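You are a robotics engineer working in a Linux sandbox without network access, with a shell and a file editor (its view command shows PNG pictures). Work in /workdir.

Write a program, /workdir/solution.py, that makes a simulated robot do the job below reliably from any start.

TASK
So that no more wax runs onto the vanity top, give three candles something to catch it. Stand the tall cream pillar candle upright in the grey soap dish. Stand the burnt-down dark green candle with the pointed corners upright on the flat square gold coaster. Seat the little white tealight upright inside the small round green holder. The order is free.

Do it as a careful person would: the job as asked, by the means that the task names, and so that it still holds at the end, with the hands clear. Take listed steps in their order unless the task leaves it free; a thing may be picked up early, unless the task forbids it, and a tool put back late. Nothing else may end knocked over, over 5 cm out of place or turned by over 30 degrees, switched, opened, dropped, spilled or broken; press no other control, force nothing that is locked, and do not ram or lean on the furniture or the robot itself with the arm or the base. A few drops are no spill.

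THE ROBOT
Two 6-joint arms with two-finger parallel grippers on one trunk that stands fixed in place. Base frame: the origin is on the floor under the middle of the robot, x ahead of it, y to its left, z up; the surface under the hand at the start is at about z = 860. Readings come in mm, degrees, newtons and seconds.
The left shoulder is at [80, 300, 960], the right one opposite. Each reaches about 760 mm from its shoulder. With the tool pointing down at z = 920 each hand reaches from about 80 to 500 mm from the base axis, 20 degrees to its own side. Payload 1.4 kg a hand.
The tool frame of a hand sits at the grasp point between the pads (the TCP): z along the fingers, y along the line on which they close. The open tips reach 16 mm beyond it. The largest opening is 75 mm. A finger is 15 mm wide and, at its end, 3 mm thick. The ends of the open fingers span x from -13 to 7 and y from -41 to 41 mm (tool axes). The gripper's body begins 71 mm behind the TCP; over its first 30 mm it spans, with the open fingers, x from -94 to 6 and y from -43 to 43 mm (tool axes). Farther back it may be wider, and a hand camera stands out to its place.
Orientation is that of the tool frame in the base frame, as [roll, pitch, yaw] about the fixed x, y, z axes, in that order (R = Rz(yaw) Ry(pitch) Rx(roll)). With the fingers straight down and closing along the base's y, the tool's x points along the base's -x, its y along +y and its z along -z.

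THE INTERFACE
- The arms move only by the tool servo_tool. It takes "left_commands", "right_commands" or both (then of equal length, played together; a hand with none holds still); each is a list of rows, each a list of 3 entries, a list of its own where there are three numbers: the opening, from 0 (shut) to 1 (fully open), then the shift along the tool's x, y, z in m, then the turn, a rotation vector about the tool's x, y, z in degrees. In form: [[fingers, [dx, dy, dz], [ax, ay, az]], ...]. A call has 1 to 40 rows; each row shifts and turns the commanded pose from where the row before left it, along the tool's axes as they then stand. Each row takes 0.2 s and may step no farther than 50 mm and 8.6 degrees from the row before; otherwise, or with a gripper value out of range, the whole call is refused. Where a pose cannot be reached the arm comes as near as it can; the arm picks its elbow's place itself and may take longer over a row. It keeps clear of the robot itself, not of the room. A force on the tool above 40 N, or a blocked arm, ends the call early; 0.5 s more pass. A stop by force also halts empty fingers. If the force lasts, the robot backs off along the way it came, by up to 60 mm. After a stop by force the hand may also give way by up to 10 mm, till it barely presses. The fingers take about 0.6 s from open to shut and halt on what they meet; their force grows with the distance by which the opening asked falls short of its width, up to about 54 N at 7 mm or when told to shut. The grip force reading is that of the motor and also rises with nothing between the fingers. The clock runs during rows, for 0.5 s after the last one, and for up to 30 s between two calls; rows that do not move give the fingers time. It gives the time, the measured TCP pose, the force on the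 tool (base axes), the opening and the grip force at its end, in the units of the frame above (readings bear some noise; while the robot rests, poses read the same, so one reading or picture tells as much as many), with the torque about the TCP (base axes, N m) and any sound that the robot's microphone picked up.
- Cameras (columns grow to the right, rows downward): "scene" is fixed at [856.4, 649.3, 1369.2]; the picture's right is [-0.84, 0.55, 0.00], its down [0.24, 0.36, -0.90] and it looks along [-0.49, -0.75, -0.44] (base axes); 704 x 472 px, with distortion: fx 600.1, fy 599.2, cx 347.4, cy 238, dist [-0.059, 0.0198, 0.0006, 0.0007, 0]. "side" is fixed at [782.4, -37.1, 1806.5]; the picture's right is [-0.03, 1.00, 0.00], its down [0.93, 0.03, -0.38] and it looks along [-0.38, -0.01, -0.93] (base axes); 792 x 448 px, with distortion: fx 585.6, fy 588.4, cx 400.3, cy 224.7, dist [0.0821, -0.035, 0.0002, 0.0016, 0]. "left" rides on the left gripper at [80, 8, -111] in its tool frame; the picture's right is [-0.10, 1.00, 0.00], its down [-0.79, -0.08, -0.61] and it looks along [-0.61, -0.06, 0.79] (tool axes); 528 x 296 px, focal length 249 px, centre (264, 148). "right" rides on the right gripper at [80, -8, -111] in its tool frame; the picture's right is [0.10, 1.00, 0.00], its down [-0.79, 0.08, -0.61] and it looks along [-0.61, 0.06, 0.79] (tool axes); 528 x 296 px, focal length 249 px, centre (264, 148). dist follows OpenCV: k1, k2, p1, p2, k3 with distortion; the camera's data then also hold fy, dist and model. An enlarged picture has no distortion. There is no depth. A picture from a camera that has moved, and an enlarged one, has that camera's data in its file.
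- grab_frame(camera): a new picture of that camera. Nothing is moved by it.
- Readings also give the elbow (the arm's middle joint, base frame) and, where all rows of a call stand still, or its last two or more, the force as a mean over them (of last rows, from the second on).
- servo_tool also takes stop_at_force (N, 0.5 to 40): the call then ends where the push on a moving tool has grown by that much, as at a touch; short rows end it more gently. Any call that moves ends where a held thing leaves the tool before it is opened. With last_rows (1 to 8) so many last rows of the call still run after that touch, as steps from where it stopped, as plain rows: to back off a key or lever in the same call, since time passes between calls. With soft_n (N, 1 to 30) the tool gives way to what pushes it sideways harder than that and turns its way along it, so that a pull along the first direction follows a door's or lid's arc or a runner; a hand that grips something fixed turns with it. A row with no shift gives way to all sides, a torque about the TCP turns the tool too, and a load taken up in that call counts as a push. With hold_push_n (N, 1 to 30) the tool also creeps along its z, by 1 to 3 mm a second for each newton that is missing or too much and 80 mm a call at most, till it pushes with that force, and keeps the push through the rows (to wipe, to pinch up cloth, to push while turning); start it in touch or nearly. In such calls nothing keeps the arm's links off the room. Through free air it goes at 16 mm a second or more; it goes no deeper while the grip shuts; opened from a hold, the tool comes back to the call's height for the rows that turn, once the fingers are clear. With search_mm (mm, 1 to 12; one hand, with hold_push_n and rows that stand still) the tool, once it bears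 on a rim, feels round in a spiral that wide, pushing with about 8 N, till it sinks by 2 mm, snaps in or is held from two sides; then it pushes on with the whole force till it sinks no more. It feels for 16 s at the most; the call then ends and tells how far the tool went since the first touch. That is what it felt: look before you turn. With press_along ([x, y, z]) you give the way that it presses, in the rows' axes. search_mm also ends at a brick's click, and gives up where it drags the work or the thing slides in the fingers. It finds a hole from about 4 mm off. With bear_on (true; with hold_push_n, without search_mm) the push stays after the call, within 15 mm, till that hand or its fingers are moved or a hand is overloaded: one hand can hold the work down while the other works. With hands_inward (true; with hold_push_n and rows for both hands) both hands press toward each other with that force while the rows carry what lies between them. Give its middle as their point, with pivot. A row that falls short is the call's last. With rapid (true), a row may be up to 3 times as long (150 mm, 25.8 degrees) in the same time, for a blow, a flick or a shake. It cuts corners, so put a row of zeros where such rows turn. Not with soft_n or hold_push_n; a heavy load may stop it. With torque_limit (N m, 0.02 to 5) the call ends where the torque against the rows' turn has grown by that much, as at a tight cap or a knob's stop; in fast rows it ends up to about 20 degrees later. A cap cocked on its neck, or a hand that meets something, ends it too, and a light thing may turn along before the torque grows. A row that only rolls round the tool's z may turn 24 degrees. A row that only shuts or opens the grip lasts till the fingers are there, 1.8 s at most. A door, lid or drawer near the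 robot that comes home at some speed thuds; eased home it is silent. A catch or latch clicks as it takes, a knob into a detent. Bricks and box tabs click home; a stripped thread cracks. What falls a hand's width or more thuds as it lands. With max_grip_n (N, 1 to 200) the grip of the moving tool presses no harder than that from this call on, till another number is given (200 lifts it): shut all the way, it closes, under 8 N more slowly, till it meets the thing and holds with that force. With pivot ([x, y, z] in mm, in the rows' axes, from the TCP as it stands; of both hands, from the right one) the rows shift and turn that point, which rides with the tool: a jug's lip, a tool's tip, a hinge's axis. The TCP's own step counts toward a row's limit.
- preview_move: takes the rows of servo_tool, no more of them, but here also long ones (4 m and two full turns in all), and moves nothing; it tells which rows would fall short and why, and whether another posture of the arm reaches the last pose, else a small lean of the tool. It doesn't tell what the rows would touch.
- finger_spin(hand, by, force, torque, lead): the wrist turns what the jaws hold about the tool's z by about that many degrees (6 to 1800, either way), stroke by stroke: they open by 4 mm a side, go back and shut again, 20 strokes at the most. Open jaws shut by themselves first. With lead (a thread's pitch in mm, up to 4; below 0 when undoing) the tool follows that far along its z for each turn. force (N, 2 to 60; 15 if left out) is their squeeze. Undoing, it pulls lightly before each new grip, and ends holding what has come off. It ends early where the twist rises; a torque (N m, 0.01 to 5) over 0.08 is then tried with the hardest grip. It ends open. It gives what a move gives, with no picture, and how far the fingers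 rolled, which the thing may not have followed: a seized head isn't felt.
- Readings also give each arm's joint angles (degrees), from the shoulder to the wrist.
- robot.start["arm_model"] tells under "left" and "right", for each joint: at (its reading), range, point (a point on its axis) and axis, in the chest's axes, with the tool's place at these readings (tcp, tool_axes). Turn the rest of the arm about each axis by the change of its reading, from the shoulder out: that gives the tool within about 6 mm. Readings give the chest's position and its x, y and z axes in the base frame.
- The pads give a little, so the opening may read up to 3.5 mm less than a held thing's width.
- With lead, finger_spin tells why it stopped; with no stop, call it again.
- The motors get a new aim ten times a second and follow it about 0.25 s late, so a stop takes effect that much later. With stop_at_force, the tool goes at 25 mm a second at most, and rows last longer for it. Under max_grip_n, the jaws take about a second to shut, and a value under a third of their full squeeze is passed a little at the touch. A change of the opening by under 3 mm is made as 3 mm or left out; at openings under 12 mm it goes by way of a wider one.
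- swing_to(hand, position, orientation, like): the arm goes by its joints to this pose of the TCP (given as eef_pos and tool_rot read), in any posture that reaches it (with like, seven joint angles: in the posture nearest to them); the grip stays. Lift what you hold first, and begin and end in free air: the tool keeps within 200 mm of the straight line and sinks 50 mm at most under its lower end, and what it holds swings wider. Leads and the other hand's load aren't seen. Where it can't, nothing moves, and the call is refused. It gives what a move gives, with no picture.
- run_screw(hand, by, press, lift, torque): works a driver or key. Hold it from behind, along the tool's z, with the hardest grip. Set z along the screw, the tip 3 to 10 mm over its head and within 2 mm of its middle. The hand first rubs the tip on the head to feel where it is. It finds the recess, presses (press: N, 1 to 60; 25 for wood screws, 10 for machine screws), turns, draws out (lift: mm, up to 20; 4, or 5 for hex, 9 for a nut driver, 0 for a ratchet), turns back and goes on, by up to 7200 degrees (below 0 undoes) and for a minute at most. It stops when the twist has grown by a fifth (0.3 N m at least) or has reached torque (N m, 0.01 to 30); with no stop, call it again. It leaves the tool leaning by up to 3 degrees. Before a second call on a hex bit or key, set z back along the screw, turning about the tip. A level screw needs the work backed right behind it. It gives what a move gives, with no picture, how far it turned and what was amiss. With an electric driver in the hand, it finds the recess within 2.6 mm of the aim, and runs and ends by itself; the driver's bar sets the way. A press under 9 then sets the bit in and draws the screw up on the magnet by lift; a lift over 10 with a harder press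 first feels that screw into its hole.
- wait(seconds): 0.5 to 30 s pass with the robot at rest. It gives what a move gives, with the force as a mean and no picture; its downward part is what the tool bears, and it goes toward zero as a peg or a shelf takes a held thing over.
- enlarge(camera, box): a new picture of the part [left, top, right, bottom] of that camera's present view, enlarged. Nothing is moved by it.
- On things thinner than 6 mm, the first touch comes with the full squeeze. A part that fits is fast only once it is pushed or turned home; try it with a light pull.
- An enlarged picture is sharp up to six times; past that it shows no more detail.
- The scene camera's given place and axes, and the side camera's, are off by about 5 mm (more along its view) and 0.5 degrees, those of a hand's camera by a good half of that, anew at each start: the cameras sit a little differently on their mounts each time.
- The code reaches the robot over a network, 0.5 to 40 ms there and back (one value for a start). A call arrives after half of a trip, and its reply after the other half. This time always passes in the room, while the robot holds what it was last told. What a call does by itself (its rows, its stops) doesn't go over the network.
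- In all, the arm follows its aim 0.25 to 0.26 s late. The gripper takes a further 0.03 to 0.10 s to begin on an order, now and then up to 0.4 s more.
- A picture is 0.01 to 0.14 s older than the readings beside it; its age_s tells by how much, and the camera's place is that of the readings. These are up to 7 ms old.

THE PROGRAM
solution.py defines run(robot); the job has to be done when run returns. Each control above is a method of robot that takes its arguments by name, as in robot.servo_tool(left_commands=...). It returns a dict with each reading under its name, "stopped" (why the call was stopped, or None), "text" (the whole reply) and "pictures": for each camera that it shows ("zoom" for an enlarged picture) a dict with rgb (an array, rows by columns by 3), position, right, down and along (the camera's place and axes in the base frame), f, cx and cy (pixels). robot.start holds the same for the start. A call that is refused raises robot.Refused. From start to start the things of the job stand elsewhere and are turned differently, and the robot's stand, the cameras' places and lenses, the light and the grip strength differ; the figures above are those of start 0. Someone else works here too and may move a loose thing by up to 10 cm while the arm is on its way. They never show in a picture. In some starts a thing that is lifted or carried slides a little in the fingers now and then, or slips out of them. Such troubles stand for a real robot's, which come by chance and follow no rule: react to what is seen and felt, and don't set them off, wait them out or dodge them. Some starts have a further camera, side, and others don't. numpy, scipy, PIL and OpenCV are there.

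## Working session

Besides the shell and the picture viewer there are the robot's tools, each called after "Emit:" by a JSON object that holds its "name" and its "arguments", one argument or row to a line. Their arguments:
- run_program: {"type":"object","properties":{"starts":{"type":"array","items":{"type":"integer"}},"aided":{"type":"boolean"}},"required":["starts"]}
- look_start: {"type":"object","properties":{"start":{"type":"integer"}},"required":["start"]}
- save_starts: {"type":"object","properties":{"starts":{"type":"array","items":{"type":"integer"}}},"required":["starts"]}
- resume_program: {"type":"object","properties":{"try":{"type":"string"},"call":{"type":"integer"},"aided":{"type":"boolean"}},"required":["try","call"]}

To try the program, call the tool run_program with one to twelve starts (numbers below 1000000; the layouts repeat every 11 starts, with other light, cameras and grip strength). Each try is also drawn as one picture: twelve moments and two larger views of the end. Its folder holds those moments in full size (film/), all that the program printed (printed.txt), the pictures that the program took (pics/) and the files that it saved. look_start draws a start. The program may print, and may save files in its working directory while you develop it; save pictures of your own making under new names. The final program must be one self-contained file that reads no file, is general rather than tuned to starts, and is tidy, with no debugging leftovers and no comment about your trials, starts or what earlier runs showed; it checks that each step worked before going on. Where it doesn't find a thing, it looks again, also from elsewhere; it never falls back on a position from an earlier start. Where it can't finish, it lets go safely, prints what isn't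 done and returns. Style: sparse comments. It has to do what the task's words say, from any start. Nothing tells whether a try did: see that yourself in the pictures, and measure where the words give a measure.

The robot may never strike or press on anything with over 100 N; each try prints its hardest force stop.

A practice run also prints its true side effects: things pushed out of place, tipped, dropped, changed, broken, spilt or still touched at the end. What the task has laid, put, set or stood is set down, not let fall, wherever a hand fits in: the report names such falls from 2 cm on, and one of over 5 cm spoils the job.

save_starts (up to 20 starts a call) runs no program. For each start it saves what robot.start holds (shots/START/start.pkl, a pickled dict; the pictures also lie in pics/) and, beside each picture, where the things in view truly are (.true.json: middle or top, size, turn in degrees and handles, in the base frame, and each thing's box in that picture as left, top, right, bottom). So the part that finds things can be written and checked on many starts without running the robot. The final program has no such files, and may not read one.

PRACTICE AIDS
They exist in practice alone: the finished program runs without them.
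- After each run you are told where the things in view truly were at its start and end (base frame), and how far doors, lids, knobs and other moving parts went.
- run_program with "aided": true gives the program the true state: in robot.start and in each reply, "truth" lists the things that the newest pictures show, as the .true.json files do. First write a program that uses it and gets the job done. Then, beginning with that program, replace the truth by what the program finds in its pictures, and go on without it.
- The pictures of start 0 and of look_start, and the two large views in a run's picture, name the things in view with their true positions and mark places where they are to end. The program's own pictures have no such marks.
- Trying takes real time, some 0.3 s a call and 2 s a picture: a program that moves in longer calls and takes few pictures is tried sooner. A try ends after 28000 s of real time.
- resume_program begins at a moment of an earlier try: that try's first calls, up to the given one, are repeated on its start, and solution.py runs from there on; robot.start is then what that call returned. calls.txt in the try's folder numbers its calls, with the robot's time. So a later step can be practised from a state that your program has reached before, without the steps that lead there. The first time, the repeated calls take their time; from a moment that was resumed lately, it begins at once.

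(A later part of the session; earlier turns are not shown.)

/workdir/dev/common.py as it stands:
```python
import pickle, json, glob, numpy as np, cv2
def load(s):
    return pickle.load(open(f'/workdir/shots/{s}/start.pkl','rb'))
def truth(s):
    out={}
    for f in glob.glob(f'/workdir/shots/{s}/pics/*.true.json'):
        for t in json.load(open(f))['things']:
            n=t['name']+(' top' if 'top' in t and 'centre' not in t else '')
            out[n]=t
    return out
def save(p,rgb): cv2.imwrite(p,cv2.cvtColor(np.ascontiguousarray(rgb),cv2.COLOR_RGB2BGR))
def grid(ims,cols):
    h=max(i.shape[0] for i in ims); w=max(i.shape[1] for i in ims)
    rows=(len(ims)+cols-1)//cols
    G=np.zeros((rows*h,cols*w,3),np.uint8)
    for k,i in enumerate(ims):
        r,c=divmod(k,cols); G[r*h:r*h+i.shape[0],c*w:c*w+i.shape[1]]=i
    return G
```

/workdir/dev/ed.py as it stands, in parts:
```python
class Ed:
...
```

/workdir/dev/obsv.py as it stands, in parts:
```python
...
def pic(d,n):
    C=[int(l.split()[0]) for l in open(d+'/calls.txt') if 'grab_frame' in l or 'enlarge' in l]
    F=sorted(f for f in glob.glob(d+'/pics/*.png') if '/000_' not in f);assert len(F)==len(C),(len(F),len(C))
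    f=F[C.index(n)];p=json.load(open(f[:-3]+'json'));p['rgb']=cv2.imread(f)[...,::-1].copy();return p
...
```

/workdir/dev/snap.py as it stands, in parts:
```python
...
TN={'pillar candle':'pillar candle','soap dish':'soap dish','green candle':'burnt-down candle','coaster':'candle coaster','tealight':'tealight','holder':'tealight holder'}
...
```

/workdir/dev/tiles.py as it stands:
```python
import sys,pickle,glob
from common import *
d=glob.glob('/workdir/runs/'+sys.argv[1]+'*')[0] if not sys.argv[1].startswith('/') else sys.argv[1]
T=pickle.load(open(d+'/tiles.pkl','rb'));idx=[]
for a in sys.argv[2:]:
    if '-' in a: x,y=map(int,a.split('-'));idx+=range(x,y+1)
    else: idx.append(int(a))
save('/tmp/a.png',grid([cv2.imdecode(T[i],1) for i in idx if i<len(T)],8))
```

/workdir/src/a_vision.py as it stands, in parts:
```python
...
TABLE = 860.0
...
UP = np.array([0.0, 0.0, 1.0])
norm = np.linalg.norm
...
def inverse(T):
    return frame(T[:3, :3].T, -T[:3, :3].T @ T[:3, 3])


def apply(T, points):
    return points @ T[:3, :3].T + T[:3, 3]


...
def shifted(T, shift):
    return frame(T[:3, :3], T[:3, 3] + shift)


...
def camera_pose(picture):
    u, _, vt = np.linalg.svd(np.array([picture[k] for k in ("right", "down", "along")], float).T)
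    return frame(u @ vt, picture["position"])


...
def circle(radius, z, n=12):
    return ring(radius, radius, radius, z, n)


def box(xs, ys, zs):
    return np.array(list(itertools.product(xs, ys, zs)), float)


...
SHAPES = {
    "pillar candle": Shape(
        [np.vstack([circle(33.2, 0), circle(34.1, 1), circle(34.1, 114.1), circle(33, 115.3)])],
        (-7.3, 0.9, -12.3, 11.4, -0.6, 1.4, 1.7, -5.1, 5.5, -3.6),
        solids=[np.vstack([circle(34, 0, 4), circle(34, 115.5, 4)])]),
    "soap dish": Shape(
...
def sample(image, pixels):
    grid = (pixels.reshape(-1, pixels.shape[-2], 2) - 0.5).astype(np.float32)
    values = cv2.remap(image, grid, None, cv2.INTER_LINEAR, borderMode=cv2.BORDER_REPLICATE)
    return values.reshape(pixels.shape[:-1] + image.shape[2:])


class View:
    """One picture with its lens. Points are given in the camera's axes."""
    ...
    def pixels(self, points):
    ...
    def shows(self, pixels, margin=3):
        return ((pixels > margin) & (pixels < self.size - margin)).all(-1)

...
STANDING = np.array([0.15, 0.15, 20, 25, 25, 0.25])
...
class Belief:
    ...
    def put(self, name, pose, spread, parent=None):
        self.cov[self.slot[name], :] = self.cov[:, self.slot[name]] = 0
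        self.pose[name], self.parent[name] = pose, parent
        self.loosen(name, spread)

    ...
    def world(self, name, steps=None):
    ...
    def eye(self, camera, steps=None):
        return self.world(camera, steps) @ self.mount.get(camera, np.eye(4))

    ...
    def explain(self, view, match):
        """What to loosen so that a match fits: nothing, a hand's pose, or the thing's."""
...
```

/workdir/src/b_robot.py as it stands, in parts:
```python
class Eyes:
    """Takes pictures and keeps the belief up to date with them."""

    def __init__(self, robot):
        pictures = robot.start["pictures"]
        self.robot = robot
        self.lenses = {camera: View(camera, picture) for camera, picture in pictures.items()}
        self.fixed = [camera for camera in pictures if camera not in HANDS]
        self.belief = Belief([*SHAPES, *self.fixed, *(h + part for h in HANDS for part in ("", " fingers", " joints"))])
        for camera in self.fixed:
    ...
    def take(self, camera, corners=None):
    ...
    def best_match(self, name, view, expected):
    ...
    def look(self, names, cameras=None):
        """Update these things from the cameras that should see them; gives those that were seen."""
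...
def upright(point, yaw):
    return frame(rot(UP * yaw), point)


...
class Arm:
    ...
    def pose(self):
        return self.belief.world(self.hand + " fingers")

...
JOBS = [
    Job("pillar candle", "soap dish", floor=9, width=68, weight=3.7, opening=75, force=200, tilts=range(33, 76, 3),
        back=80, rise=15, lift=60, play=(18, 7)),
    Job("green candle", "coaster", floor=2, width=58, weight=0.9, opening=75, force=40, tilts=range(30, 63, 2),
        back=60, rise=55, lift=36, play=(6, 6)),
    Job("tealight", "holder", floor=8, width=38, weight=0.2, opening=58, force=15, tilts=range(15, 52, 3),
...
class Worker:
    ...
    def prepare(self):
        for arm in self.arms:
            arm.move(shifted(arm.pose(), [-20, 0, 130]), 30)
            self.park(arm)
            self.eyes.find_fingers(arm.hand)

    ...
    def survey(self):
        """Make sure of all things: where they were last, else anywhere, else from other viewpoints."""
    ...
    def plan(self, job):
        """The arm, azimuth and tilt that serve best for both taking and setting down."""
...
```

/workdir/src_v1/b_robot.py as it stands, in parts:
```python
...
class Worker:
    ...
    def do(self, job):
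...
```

View /workdir/runs/018_start56/film.png

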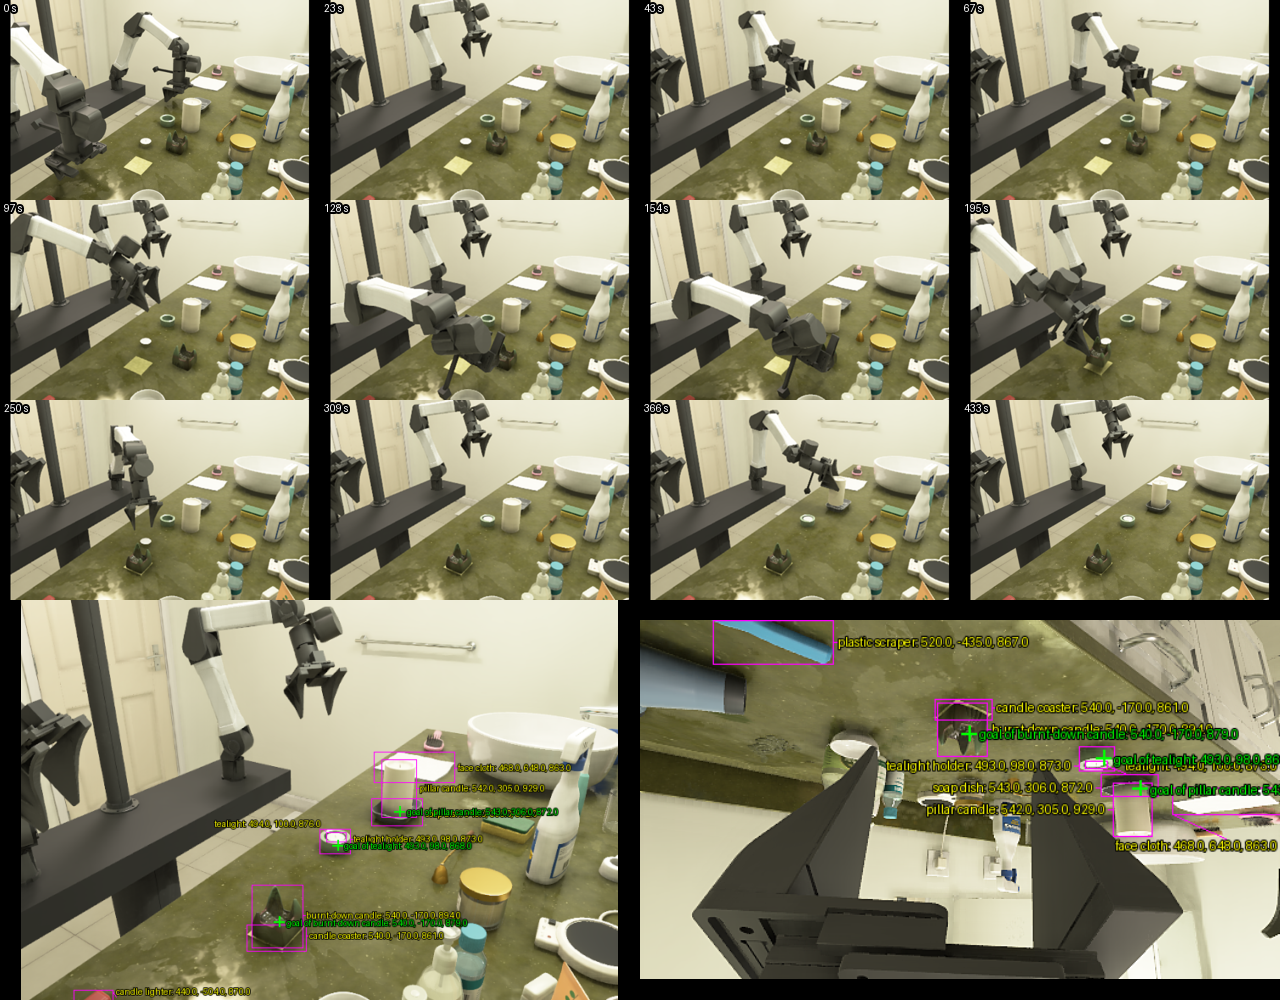

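```bash
cd /workdir/dev; sed -n '32,46p;76,87p' ../runs/018_start56/trace.txt | cut -c1-170; python tiles.py 018_start56 18 19 20 21 22 23 24 25 26 43 44 45 46 47 48 49
```

```text
# plan left -22.45012823720884 75
# approach left pillar candle -22.45012823720884 75
  c16 27s mv l n11 at [512.8 145.3 966.7] miss [-0.4  0.5 -1.1 -0.   0.8  1.5] sag [ 0.1 -0.6 -0.4] gap 75.1 0.0 F [-2.9, 1.9, 0.2]
   t15 c17 see coaste scene q1.00 c1.00 k1.0 ok  [ 541.8 -169.4  859.9] yaw0 lean0.2 d0.0 err [ 1.8  0.6 -0.1] tilt 0 
   t16 c17 see green  scene q0.70 c1.00 k0.9 ok  [600.5 -29.  860. ] yaw-1 lean0.1 d0.4 err [ 0.5  3.  -0. ] tilt 0 
   t17 c17 see tealig scene q0.96 c1.00 k1.0 ok  [500.7 -67.6 860. ] yaw-1 lean0.1 d0.1 err [0.7 1.4 0.5] tilt 0 
   t18 c17 see pillar scene q0.96 c1.00 k0.8 ok  [586.9 114.1 860.1] yaw1 lean0.1 d0.2 err [1.1 1.1 0.6] tilt 0 
   t19 c17 see holder scene q0.95 c1.00 k0.9 ok  [493.4  99.  860. ] yaw0 lean0.1 d0.1 err [ 0.4  0.9 -0. ] tilt 0 
   t20 c17 see soap d scene q0.89 c0.52 k0.7 ok  [543.7 305.4 860. ] yaw87 lean0.1 d0.0 err [ 0.8 -0.7 -0. ] tilt 0 
   t21 c18 see pillar left  q0.56 c0.68 k0.7 ok  [585.6 113.8 860.2] yaw1 lean0.1 d1.3 err [-0.3  0.8  0.7] tilt 0 H [-0.1  1.1  0.7  0.5  0.5 -2.9]
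   t22 c18 see green  left  q0.59 c0.76 k0.1 ok  [599.4 -29.5 860. ] yaw-1 lean0.1 d0.2 err [-0.6  2.5  0. ] tilt 0 H [-0.2  1.5  0.7  0.1  0.4 -3. ]
  c19 33s mv l n1 at [512.3 148.6 963. ] miss [ 0.7  1.2 -0.9 -0.6  4.1 -2.1] sag [ 0.1 -0.6 -0.6] gap 75.1 0.1 F [-3.4, 1.1, 0.9]
   t23 c20 see pillar left  q0.54 c0.68 k0.6 FAIL  [585.6 113.8 860.1] yaw1 lean0.1 d0.0 err [-0.3  0.9  0.6] tilt 0 
   t24 c21 see pillar scene q0.97 c1.00 k0.6 ok  [585.7 113.5 860.1] yaw1 lean0.1 d0.3 err [-0.2  0.6  0.6] tilt 0 
   t25 c22 see pillar left  q0.50 c0.68 k0.6 FAIL  [585.7 113.5 860.1] yaw1 lean0.1 d0.0 err [-0.2  0.6  0.6] tilt 0 
   t39 c36 see tealig scene q0.98 c1.00 k1.0 ok  [499.9 -67.2 860. ] yaw-1 lean0.1 d0.0 err [-0.1  1.8  0.5] tilt 0 
   t40 c36 see pillar scene q0.99 c1.00 k0.8 ok  [586.2 114.2 860.2] yaw1 lean0.1 d0.1 err [0.3 1.3 0.7] tilt 0 
   t41 c36 see holder scene q0.88 c1.00 k0.9 ok  [492.7  99.4 860. ] yaw0 lean0.1 d0.1 err [-0.2  1.4 -0. ] tilt 0 
   t42 c36 see soap d scene q0.91 c0.52 k0.8 ok  [543.3 305.6 860. ] yaw87 lean0.2 d0.1 err [ 0.3 -0.5 -0. ] tilt 0 
   t43 c37 see pillar left  q0.53 c0.69 k0.9 FAIL  [586.1 114.2 860.2] yaw1 lean0.1 d0.0 err [0.3 1.3 0.7] tilt 0 
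   t44 c37 see tealig left  q0.94 c1.00 k0.8 ok  [500.1 -66.9 860. ] yaw-1 lean0.1 d0.4 err [0.2 2.1 0.5] tilt 0 H [-0.2  1.2  1.1 -1.3 -0.5 -3. ]
   t45 c37 see green  left  q0.64 c0.80 k0.2 ok  [599.6 -27.8 860. ] yaw-1 lean0.1 d0.1 err [-0.4  4.2 -0. ] tilt 0 H [-0.2  1.1  1.2 -1.5  0.7 -4. ]
   t46 c37 see coaste left  q0.80 c0.65 k0.9 ok MOVED [ 596.  -123.   859.9] yaw5 lean0.2 d71.4 err [56.  47.  -0.1] tilt 0 H [-0.1  0.7  1.   0.3  1.  -4.2]
  c38 62s mv l n1 at [519.7 165.6 961.6] miss [ 0.9  0.1 -0.1 -2.9  2.8 -3.5] sag [ 0.1 -0.8  0.2] gap 75.1 0.2 F [-4.0, 0.3, 0.1]
   t47 c39 see pillar left  q0.44 c0.68 k0.8 FAIL  [586.2 114.7 860.2] yaw1 lean0.1 d0.0 err [0.3 1.8 0.7] tilt 0 
   t48 c40 see pillar scene q0.95 c1.00 k0.7 ok  [586.3 114.5 860.2] yaw1 lean0.1 d0.2 err [0.4 1.6 0.7] tilt 0 
   t49 c41 see pillar left  q0.47 c0.68 k0.8 FAIL  [586.3 114.5 860.2] yaw1 lean0.1 d0.0 err [0.4 1.6 0.7] tilt 0 
```

View /tmp/a.png

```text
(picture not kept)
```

```bash
cd /workdir/dev; sed -n '178,200p;232,250p' ../runs/018_start64/trace.txt | cut -c1-170
```

```text
  c123 149s mv l n4 at [601.5  19.3 914.7] miss [-0.2  0.  -0.1 -0.8 -0.1 -1.4] sag [-0.  -0.5 -0.2] gap 75.0 0.2 F [-5.3, 2.8, -0.2]
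  c124 151s mv l n3 at [619.6  21.7 902.4] miss [ 0.1 -0.1 -0.   0.7  1.6  1.4] sag [ 0.1 -0.6 -0.1] gap 75.0 0.1 F [-5.4, 2.8, 0.8]
  c125 152s mv l n1 at [619.6  19.8 902.7] miss [-0.  -0.3 -0.2  0.7 -0.3  1.7] sag [ 0.1 -0.6  0.3] gap 75.0 0.0 F [-1.7, 1.6, 1.9]
   t80 c126 see green  left  q0.80 c1.00 k0.9 ok  [644.7  22.2 860. ] yaw-1 lean0.1 d0.1 err [-5.3  4.3  0. ] tilt 0 H [-1.3  2.6  3.1  6.1  6.9  7.5]
  c127 156s mv l n1 at [620.2  21.8 900.2] miss [ 0.  -0.   0.1  1.4  1.7 -0.8] sag [ 0.1 -0.6  0.4] gap 75.0 0.1 F [-5.0, 4.4, 0.2]
  c128 157s mv l n3 at [619.5  19.7 902. ] miss [ 0.1 -0.  -0.   0.7 -0.5  1. ] sag [ 0.1 -0.1  0.2] gap 75.0 0.1 F [1.9, -1.0, -0.5]
# grip left green candle
  c129 159s mv l n1 at [619.2  19.7 902.1] miss [ 0.1 -0.  -0.1  0.4 -0.5  1.1] sag [ 0.1 -0.1  0.2] gap 54.0 33.9 F [-0.3, 1.3, -0.9]
   t81 c130 see green  left  q0.73 c1.00 k0.9 ok  [644.5  20.4 860.9] yaw3 lean1.0 d2.6 err [-5.4  2.8  0.9] tilt 0 H [-1.3  2.6  3.1  6.1  7.   7.6]
# lift left green candle
  c131 162s mv l n4 at [615.8  20.6 910.8] miss [ 0.  -0.1  0.3  2.   1.4 -2. ] sag [-0.8 -0.1 -0.7] gap 54.0 33.8 F [6.1, -3.7, -2.2]
   TEXT ["left joints allow a turn about the tool's z of: [140.0, -90.0]", 'stopped in row 4 (left hand): the held thing left the tool; the commanded pose is now the meas
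# TROUBLE the left arm stopped: stopped in row 4 (left hand): the held thing left the tool; the commanded pose is now the measured one
# let_go left green candle
# withdraw left green candle
  c133 165s mv l n1 at [612.8  18.5 933.9] miss [-0.8 -1.4  0.   4.  -0.2  9.1] sag [-0. -0. -0.] gap 75.0 0.0 F [-0.4, 0.6, -0.2]
  c134 167s mv l n6 at [612.4  19.7 941.2] miss [ 0.3  0.5  0.1 -0.4  1.1 -4.6] sag [-0.2 -0.1 -0.1] gap 75.0 0.0 F [1.7, -1.5, -1.6]
  c135 168s mv l n1 at [613.3  19.2 943.3] miss [ 0.2  0.2  0.1  0.6  0.6 -2.6] sag [-0.5  0.1 -0.2] gap 75.0 0.1 F [-0.1, 1.4, -1.9]
  c136 170s mv l n3 at [594.6  18.7 965.3] miss [-0.2 -0.6 -0.3  1.4  1.4  2.8] sag [-0.  -0.5  0.7] gap 75.0 0.1 F [3.9, -3.0, -0.4]
  c137 172s mv l n3 at [574.4  14.  986.5] miss [-0.  -0.5  0.   1.4 -1.5  4.8] sag [ 0.  -0.2  0.7] gap 75.0 0.0 F [8.2, -6.2, 0.8]
  c138 173s mv l n3 at [551.9  13.7 999.5] miss [ 0.1  0.3  0.3 -1.1 -0.  -1.4] sag [-0.1 -0.1  0.3] gap 75.0 0.1 F [2.5, -1.9, 0.4]
  c139 174s mv l n1 at [551.9  13.7 999.6] miss [ 0.1  0.3  0.3 -1.1 -0.  -1.3] sag [-0.1 -0.1  0.3] gap 75.0 0.1 F [2.7, -1.6, -0.8]
# park left
   t100 c155 see green  left  q0.80 c1.00 k0.9 ok  [631.1  20.3 860.2] yaw-0 lean0.7 d0.1 err [-4.   4.7  0.2] tilt 0 H [-2.3  3.   3.   4.5  3.8  9.2]
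  c156 200s mv l n3 at [588.2  16.8 915.1] miss [-0.  -0.1 -0.3 -0.4 -0.6 -0.4] sag [-0.1 -0.1 -0.5] gap 75.0 0.0 F [-4.7, 3.0, 1.4]
  c157 202s mv l n3 at [605.2  19.5 901.2] miss [-0.2 -0.1  0.   0.1  1.  -0. ] sag [ 0.1 -0.4 -0.3] gap 75.0 0.1 F [-4.7, 3.8, -0.2]
   t101 c158 see green  left  q0.80 c1.00 k0.9 ok  [631.1  20.2 860.1] yaw-1 lean0.8 d0.1 err [-4.   4.6  0.1] tilt 0 H [-1.8  2.7  2.8  6.   5.9  8.4]
  c159 203s mv l n2 at [605.9  17.9 903.2] miss [-0.4 -0.7 -0.3  0.8 -0.5  2.1] sag [ 0.3 -0.9  0.7] gap 75.0 0.0 F [-4.6, 2.9, -0.1]
  c160 204s mv l n1 at [606.3  18.8 902.8] miss [-0.   0.1  0.   1.2  0.4  1.7] sag [ 0.3 -0.6  0.3] gap 75.0 0.0 F [-4.8, 3.6, 0.6]
# grip left green candle
  c161 207s mv l n1 at [606.4  19.6 903. ] miss [ 0.2 -0.1  0.5  1.3  1.2  1.9] sag [ 0.3 -0.6  0.3] gap 53.3 33.3 F [-2.7, 1.4, 0.9]
   t102 c162 see green  left  q0.67 c0.99 k0.9 ok  [631.  20. 860.] yaw2 lean0.7 d2.1 err [-4.   2.6 -0. ] tilt 0 H [-1.8  2.7  2.8  6.   5.9  8.5]
# lift left green candle
  c163 210s mv l n7 at [601.8  19.3 912.7] miss [ 0.2 -0.   0.1  0.8  0.2 -0.9] sag [-0.7 -0.1 -0.8] gap 53.5 33.7 F [5.2, -3.0, -1.9]
   TEXT ["left joints allow a turn about the tool's z of: [140.0, -90.0]", 'stopped in row 5 (left hand): the held thing left the tool; the commanded pose is now the meas
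# TROUBLE the left arm stopped: stopped in row 5 (left hand): the held thing left the tool; the commanded pose is now the measured one
# let_go left green candle
# withdraw left green candle
  c165 214s mv l n1 at [599.3  18.9 932.8] miss [-0.4 -1.   0.3  3.3  0.2  7.2] sag [-0. -0. -0.] gap 75.0 0.1 F [-0.5, -0.1, -1.3]
  c166 216s mv l n6 at [599.7  19.6 941.4] miss [ 0.2  0.2  0.   0.4  0.7 -3.4] sag [-0.2 -0.   0.1] gap 75.0 0.0 F [0.4, 0.1, -2.4]
  c167 218s mv l n3 at [580.7  17.4 962.9] miss [ 0.  -0.3 -0.3  1.1 -0.3  2. ] sag [-0.1 -0.1  0.3] gap 75.0 0.0 F [4.3, -3.2, -0.9]
  c168 219s mv l n3 at [560.3  15.6 983.3] miss [ 0.  -0.3 -0.   0.7 -0.3  2.9] sag [ 0.  -0.1  0.4] gap 75.0 0.1 F [4.1, -2.5, -0.3]
```

```bash
cd /workdir/dev; cat obsv.py | head -30; cat snap.py | head -14; ls ../runs/018_start56/pics | head -20; python - <<'EOF'
import pickle
L=pickle.load(open('/workdir/runs/018_start56/log.pkl','rb'))
for i,l in enumerate(L[:17]): print(i,l[0],{k:v for k,v in l[1].items() if 'commands' not in k})
EOF
```

```text
import sys,pickle,glob,json
from common import *
exec(open('/workdir/src/a_vision.py').read())
np.set_printoptions(precision=2,suppress=True,linewidth=200)
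def pic(d,n):
    C=[int(l.split()[0]) for l in open(d+'/calls.txt') if 'grab_frame' in l or 'enlarge' in l]
    F=sorted(f for f in glob.glob(d+'/pics/*.png') if '/000_' not in f);assert len(F)==len(C),(len(F),len(C))
    f=F[C.index(n)];p=json.load(open(f[:-3]+'json'));p['rgb']=cv2.imread(f)[...,::-1].copy();return p
def obs(name,pats=('008',)):
    out=[]
    for pat in pats:
      for d in sorted(glob.glob(f'/workdir/runs/{pat}*')):
        try: O=pickle.load(open(d+'/obs.pkl','rb'))
        except Exception: continue
        for o in O:
            if o['name']==name: o['d']=d;out.append(o)
    return out
def crop(rgb,px,size,pts=()):
    c=(px.max(0)+px.min(0))/2;r=(px.max(0)-px.min(0)).max()*.6+3;k=size/2/r
    A=np.array([[k,0,size/2-c[0]*k+(k-1)/2],[0,k,size/2-c[1]*k+(k-1)/2]])
    im=cv2.warpAffine(np.ascontiguousarray(rgb),A,(size,size),flags=cv2.INTER_CUBIC)
    for u in pts: cv2.circle(im,tuple(np.round(((u-c)*k+size/2-.5)*16).astype(int)),14,(255,0,0),-1,cv2.LINE_AA,4)
    return im
if __name__=='__main__':
    name=sys.argv[1];O=obs(name,sys.argv[3:] or ('008',));print(len(O),O[0]['truth']);sh=SHAPES[name];ims=[];last=[]
    for o in O:
        e=inverse(o['rel'])[:3,3];u=e/norm(e)
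        key=np.r_[u*10,np.log(norm(e))*3] if sh.period else np.r_[u[2]*14,np.log(norm(e))*3]
        if o['held'] or o['cover']<.9 or any(norm(key-k)<float(sys.argv[2]) for k in last): continue
        last.append(key);p=pic(o['d'],o['n']);v=View(o['cam'],p);px=v.pixels(apply(o['rel'],v.outline(sh,o['rel'],60)[0]))
# snap.py RUN [name-prefix] [cam] [t0 t1] : run the present locate() on stored moments
from obsv import *
import time
exec(open('/workdir/src/b_robot.py').read())
TN={'pillar candle':'pillar candle','soap dish':'soap dish','green candle':'burnt-down candle','coaster':'candle coaster','tealight':'tealight','holder':'tealight holder'}
def eyes_of(s):
    e=Eyes.__new__(Eyes);b=e.belief=Belief(list(s['slot']))
    b.cov=s['cov'].copy();b.pose=dict(s['pose']);b.parent=dict(s['parent']);b.reading=dict(s['reading']);b.mount=s['mount']
    b.shapes.update({k:Shape(*v) for k,v in s['shapes'].items()});return e
def snaps(run):
    for d in sorted(glob.glob('/workdir/runs/'+run)):
        if os.path.exists(d+'/snaps.pkl'):
            for s in pickle.load(open(d+'/snaps.pkl','rb')): s['d']=d;yield s
import os
000_left.json
000_left.png
000_right.json
000_right.png
000_scene.json
000_scene.png
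000_side.json
000_side.png
003_left.json
003_left.png
007_right.json
007_right.png
008_scene.json
008_scene.png
009_zoom.json
009_zoom.png
010_zoom.json
010_zoom.png
011_zoom.json
011_zoom.png
0 start {}
1 servo_tool {}
2 servo_tool {}
3 grab_frame {'camera': 'left'}
4 servo_tool {}
5 servo_tool {}
6 grab_frame {'camera': 'right'}
7 grab_frame {'camera': 'scene'}
8 enlarge {'camera': 'scene', 'box': [213, 331, 389, 449]}
9 enlarge {'camera': 'scene', 'box': [304, 278, 480, 396]}
10 enlarge {'camera': 'scene', 'box': [282, 226, 458, 344]}
11 enlarge {'camera': 'scene', 'box': [320, 201, 532, 343]}
12 enlarge {'camera': 'scene', 'box': [355, 188, 531, 306]}
13 enlarge {'camera': 'scene', 'box': [230, 273, 406, 391]}
14 enlarge {'camera': 'scene', 'box': [188, 199, 551, 443]}
15 enlarge {'camera': 'left', 'box': [225, 5, 428, 119]}
16 servo_tool {}
```

```bash
cd /workdir/dev; cat > clut.py <<'EOF'
from snap import *
def bare_of(v):
    return (abs(v.tones + (0.1, 0, 0)) < (0.7, 0.1, 0.17)).all(2).astype(np.float32)
xs, ys = np.arange(250, 860, 10), np.arange(-650, 700, 10)
spots = box(xs, ys, (TABLE,))
ims=[]
for d in sorted(glob.glob('/workdir/runs/'+sys.argv[1])):
    L=pickle.load(open(d+'/log.pkl','rb'))
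    bare=np.zeros(len(spots),bool)
    for cam in ('left','right','scene'):
        n=[i for i,l in enumerate(L) if l[0]=='grab_frame' and l[1]['camera']==cam][0]
        p=pic(d,n);v=View(cam,p);pts=apply(inverse(camera_pose(p)),spots);px=v.pixels(pts)
        bare|=v.shows(px)&(pts[:,2]>0)&(sample(bare_of(v),px)>.5)
    T={t['name']:t for t in L[0][2]['truth'] if 'centre' in t}
    for n in SHAPES: bare|=norm(spots[:,:2]-T[TN[n]]['centre'][:2],axis=1)<SHAPES[n].radius+15
    bare=bare.reshape(len(xs),-1).astype(np.uint8)
    cl=np.maximum.accumulate(bare,0)>bare
    cl2=cv2.morphologyEx(cl.astype(np.uint8),cv2.MORPH_OPEN,np.ones((2,2),np.uint8))>0
    im=np.dstack([cl*120+cl2*135,bare*110,0*bare]).astype(np.uint8)
    im=cv2.resize(im,None,fx=3,fy=3,interpolation=cv2.INTER_NEAREST)
    for n,t in T.items():
        c=t['centre'];cv2.circle(im,(int((c[1]+650)*.3+1),int((c[0]-250)*.3+1)),2,(255,255,255) if n in TN.values() else (0,255,255),-1)
    ims.append(im)
while len(ims)%3: ims.append(0*ims[0])
save('/tmp/a.png',np.vstack([np.hstack(ims[i:i+3]) for i in range(0,len(ims),3)]))
EOF
python clut.py '014_*'
```

```text
(no output)
```

View /tmp/a.png

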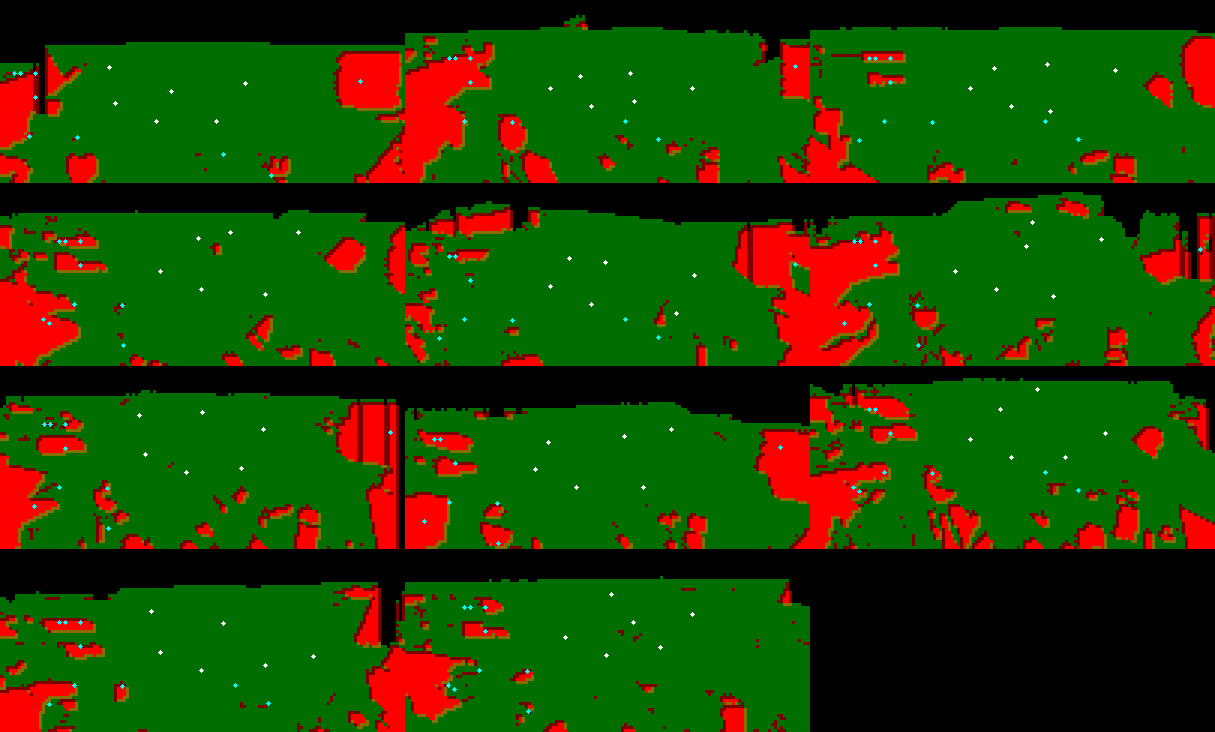

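```bash
cd /workdir/dev; sed -i 's/(TABLE,))/(TABLE+18,))/' clut.py; python clut.py '014_*'
```

```text
(no output)
```

View /tmp/a.png

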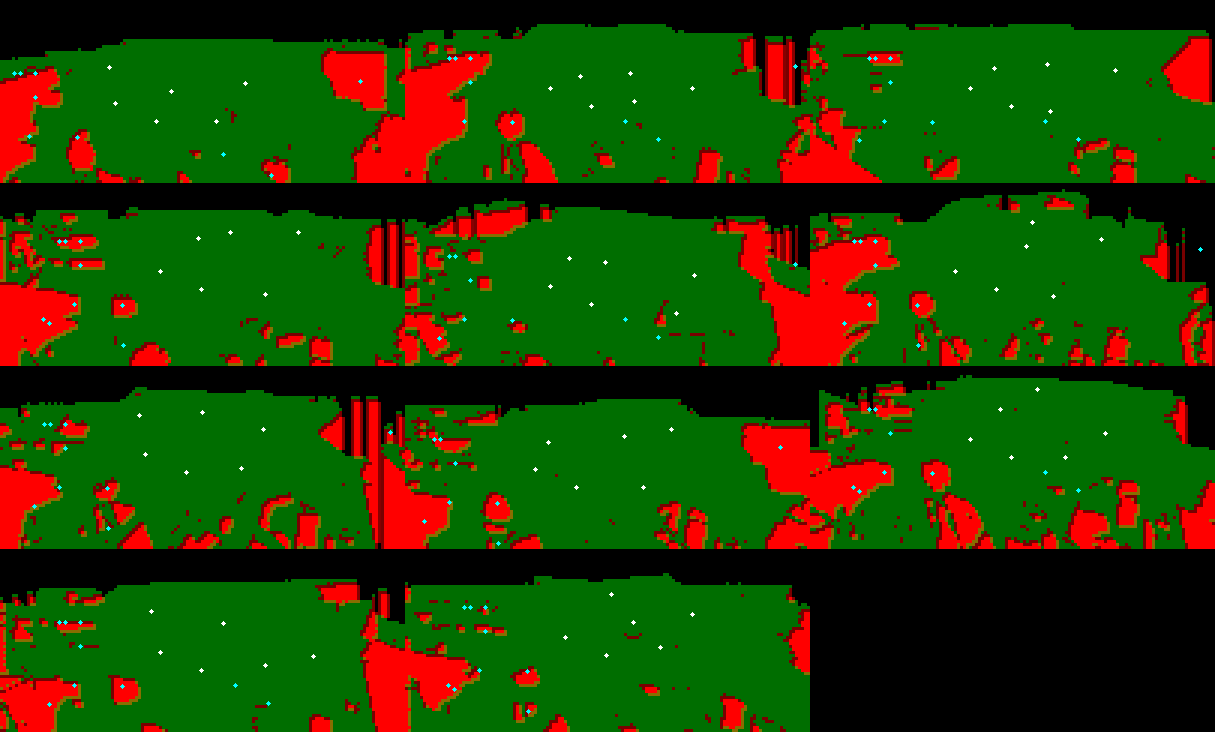

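```bash
cd /workdir; cp -r src src_v4; cd dev; python - <<'EOF'
from ed import Ed
v=Ed('a_vision.py')
v("from scipy.spatial import ConvexHull","from scipy.spatial import ConvexHull, KDTree")
v('''    def outline(self, shape, pose, count):''','''    def bare(self, points):
        """Which points have nothing but the top itself round them in the picture."""
        plain = (abs(self.tones + (0.1, 0, 0)) < (0.7, 0.1, 0.17)).all(2).astype(np.float32)
        pixels = self.pixels(points)
        return self.shows(pixels) & (points[:, 2] > 0) & (sample(cv2.blur(plain, (7, 7)), pixels) > 0.85)

    def outline(self, shape, pose, count):''')
r=Ed('b_robot.py')
r('''    def locate(self, name, view, expected=True):
        match = self.best_match(name, view, expected)
        if not match or match.quality < 0.55 or match.quality * match.cover < 0.25:
            return False
        loose, spread = self.belief.explain(view, match)
        # It takes a clear match to overturn what was believed; shadows cut false rims out of a held tealight.
        needed = 0.85 if name == "tealight" and self.belief.parent[name] else 0.95 - 0.3 * match.cover
        if (loose or not expected) and match.quality < needed:
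            return False
''','''    def is_clear(self, name, match):
        """Whether a match may overturn what was believed. Shadows and slivers seen edge-on make false ones."""
        if name == "tealight" and self.belief.parent[name]:
            return match.quality > 0.85
        short, long = sorted(cv2.minAreaRect(match.targets.astype(np.float32))[1])
        return match.quality > 0.95 - 0.3 * match.cover and short > 0.22 * long

    def locate(self, name, view, expected=True, least=0.55):
        match = self.best_match(name, view, expected)
        if not match or match.quality < least or match.quality * match.cover < 0.25:
            return False
        loose, spread = self.belief.explain(view, match)
        if (loose or not expected) and not self.is_clear(name, match):
            return False
''')
r("def look(self, names, cameras=None):","def look(self, names, cameras=None, least=0.55):")
r("if self.locate(name, view))","if self.locate(name, view, True, least))")
r('''        belief.pose, belief.cov = before
        return False
''','''        belief.pose, belief.cov = before
        return False

    def clutter(self):
        """Spots taken up by things that are no part of the job: no camera sees the bare top through them."""
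        xs = np.arange(250, 860, 10)
        spots = box(xs, np.arange(-650, 700, 10), (TABLE + 18,))
        free = [self.take(camera).bare(apply(inverse(self.belief.eye(camera)), spots)) for camera in self.lenses]
        free += [norm(spots - self.belief.world(name)[:3, 3], axis=1) < shape.radius + 25
                 for name, shape in SHAPES.items() if name in self.belief.pose]
        free = np.any(free, 0).reshape(len(xs), -1)
        past_edge = np.maximum.accumulate(free, 0)
        taken = cv2.morphologyEx(np.uint8(past_edge & ~free), cv2.MORPH_OPEN, np.ones((2, 2), np.uint8))
        return spots[taken.ravel() > 0]
''')
r('''        self.failed = []
''','''        self.failed = []
        self.clutter = None
''')
r('''    @staticmethod
    def camera_height(pose):''','''    def crowding(self, arm, pose, gap):
        """By how much the hand comes closer to the clutter than it should."""
        balls = arm.balls(gap)
        return max(0, 55 - (self.clutter.query(apply(pose, balls[:, :3]))[0] - balls[:, 3]).min())

    @staticmethod
    def camera_height(pose):''')
r('''        cost = 1.5 * max(0, 25 - room) + 0.15 * abs(twist) + (max(0, stretch - 480) / 8) ** 2 + 25 * repeats
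        return cost if room > 4 else np.inf''','''        cost = 1.5 * max(0, 25 - room) + 1.5 * max(self.crowding(arm, p, job.opening) for p in way[::3])
        cost += 0.15 * abs(twist) + (max(0, stretch - 480) / 8) ** 2 + 25 * repeats
        return cost if room > 4 else np.inf''')
r('''        self.prepare()
        self.survey()
''','''        self.prepare()
        self.survey()
        self.clutter = KDTree(self.eyes.clutter())
''')
r('''            # Only the hand's own camera tells where the fingers are relative to the candle.
            if not seen and self.eyes.look([job.candle]) and not by_hand:
                seen = True
''','''            if not seen and self.eyes.look([job.candle]):
                # Only the hand's own camera tells where the fingers are relative to it; a faint match will now do.
                seen = not by_hand or self.eyes.look([job.candle], [arm.hand], 0.4)
''')
EOF
cat > clut.py <<'EOF'
from snap import *
ims=[]
for d in sorted(glob.glob('/workdir/runs/'+sys.argv[1])):
    L=pickle.load(open(d+'/log.pkl','rb'));st=L[0][2]
    st['pictures'].pop('side',None)
    for c,p in st['pictures'].items(): p['rgb']=np.zeros((20,20,3),np.uint8)
    class R:
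        start=st;Refused=KeyError
        def grab_frame(camera): return {'pictures':{camera:pic(d,[i for i,l in enumerate(L) if l[0]=='grab_frame' and l[1]['camera']==camera][0])}}
    w=Worker(R);b=w.belief
    T={t['name']:t for t in st['truth'] if 'centre' in t}
    P={n:(np.array(T[TN[n]]['centre'][:2]),T[TN[n]].get('yaw',0)+90*(n=='green candle')) for n in SHAPES}
    for m in P: b.put(m,upright([*P[m][0],TABLE],P[m][1]),STANDING)
    C=w.eyes.clutter();res=[]
    for cl in (np.zeros((0,3)),C):
        w.clutter=KDTree(cl);out=[]
        for m in P: b.put(m,upright([*P[m][0],TABLE],P[m][1]),STANDING)
        for j in JOBS:
            try: arm,az,t=w.plan(j);out.append((arm.hand[0],int(az),t));b.pose[j.candle]=shifted(b.pose[j.catcher],UP*j.floor)
            except Trouble: out.append(None)
        res.append(out)
    print(d[-8:],res[0],'same' if res[0]==res[1] else res[1],flush=True)
    im=np.zeros((61,135,3),np.uint8);im[...,1]=70;im[((C[:,0]-250)/10).astype(int),((C[:,1]+650)/10).astype(int)]=255,0,0
    im=cv2.resize(im,None,fx=3,fy=3,interpolation=cv2.INTER_NEAREST);im[:,-1]=im[-1]=0
    for n,t in T.items():
        c=t['centre'];cv2.circle(im,(int((c[1]+650)*.3+1),int((c[0]-250)*.3+1)),2,(255,255,255) if n in TN.values() else (0,255,255),-1)
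    ims.append(im)
while len(ims)%3: ims.append(0*ims[0])
save('/tmp/a.png',np.vstack([np.hstack(ims[i:i+3]) for i in range(0,len(ims),3)]))
EOF
time python clut.py '014_*'
```

```text
_start33 [('l', -21, 51), ('r', 0, 40), ('r', 1, 24)] same
_start34 [('l', -19, 36), ('r', 0, 40), ('l', -39, 30)] same
_start35 [('l', -15, 39), ('r', 0, 46), ('l', -39, 24)] same
_start36 [('l', -7, 36), ('r', 9, 42), ('l', -37, 15)] same
_start37 [('l', -4, 51), ('r', 6, 46), ('r', 23, 27)] [('l', -31, 54), ('r', 6, 46), ('r', 23, 27)]
_start38 [('l', -14, 42), ('r', 0, 40), ('l', -30, 15)] same
_start39 [('l', -15, 33), ('r', 0, 40), ('r', 17, 15)] same
_start40 [('l', -14, 48), ('r', 0, 46), ('r', 12, 30)] [('l', -14, 48), ('r', 11, 44), ('r', 12, 30)]
_start41 [('l', -11, 33), ('r', 0, 36), ('l', -36, 15)] same
_start42 [('l', -6, 42), ('r', 7, 54), ('r', 20, 33)] same
_start43 [('l', -11, 33), ('r', 0, 48), ('l', -37, 15)] same
real	4m57.614s
user	4m25.456s
sys	0m0.367s
```

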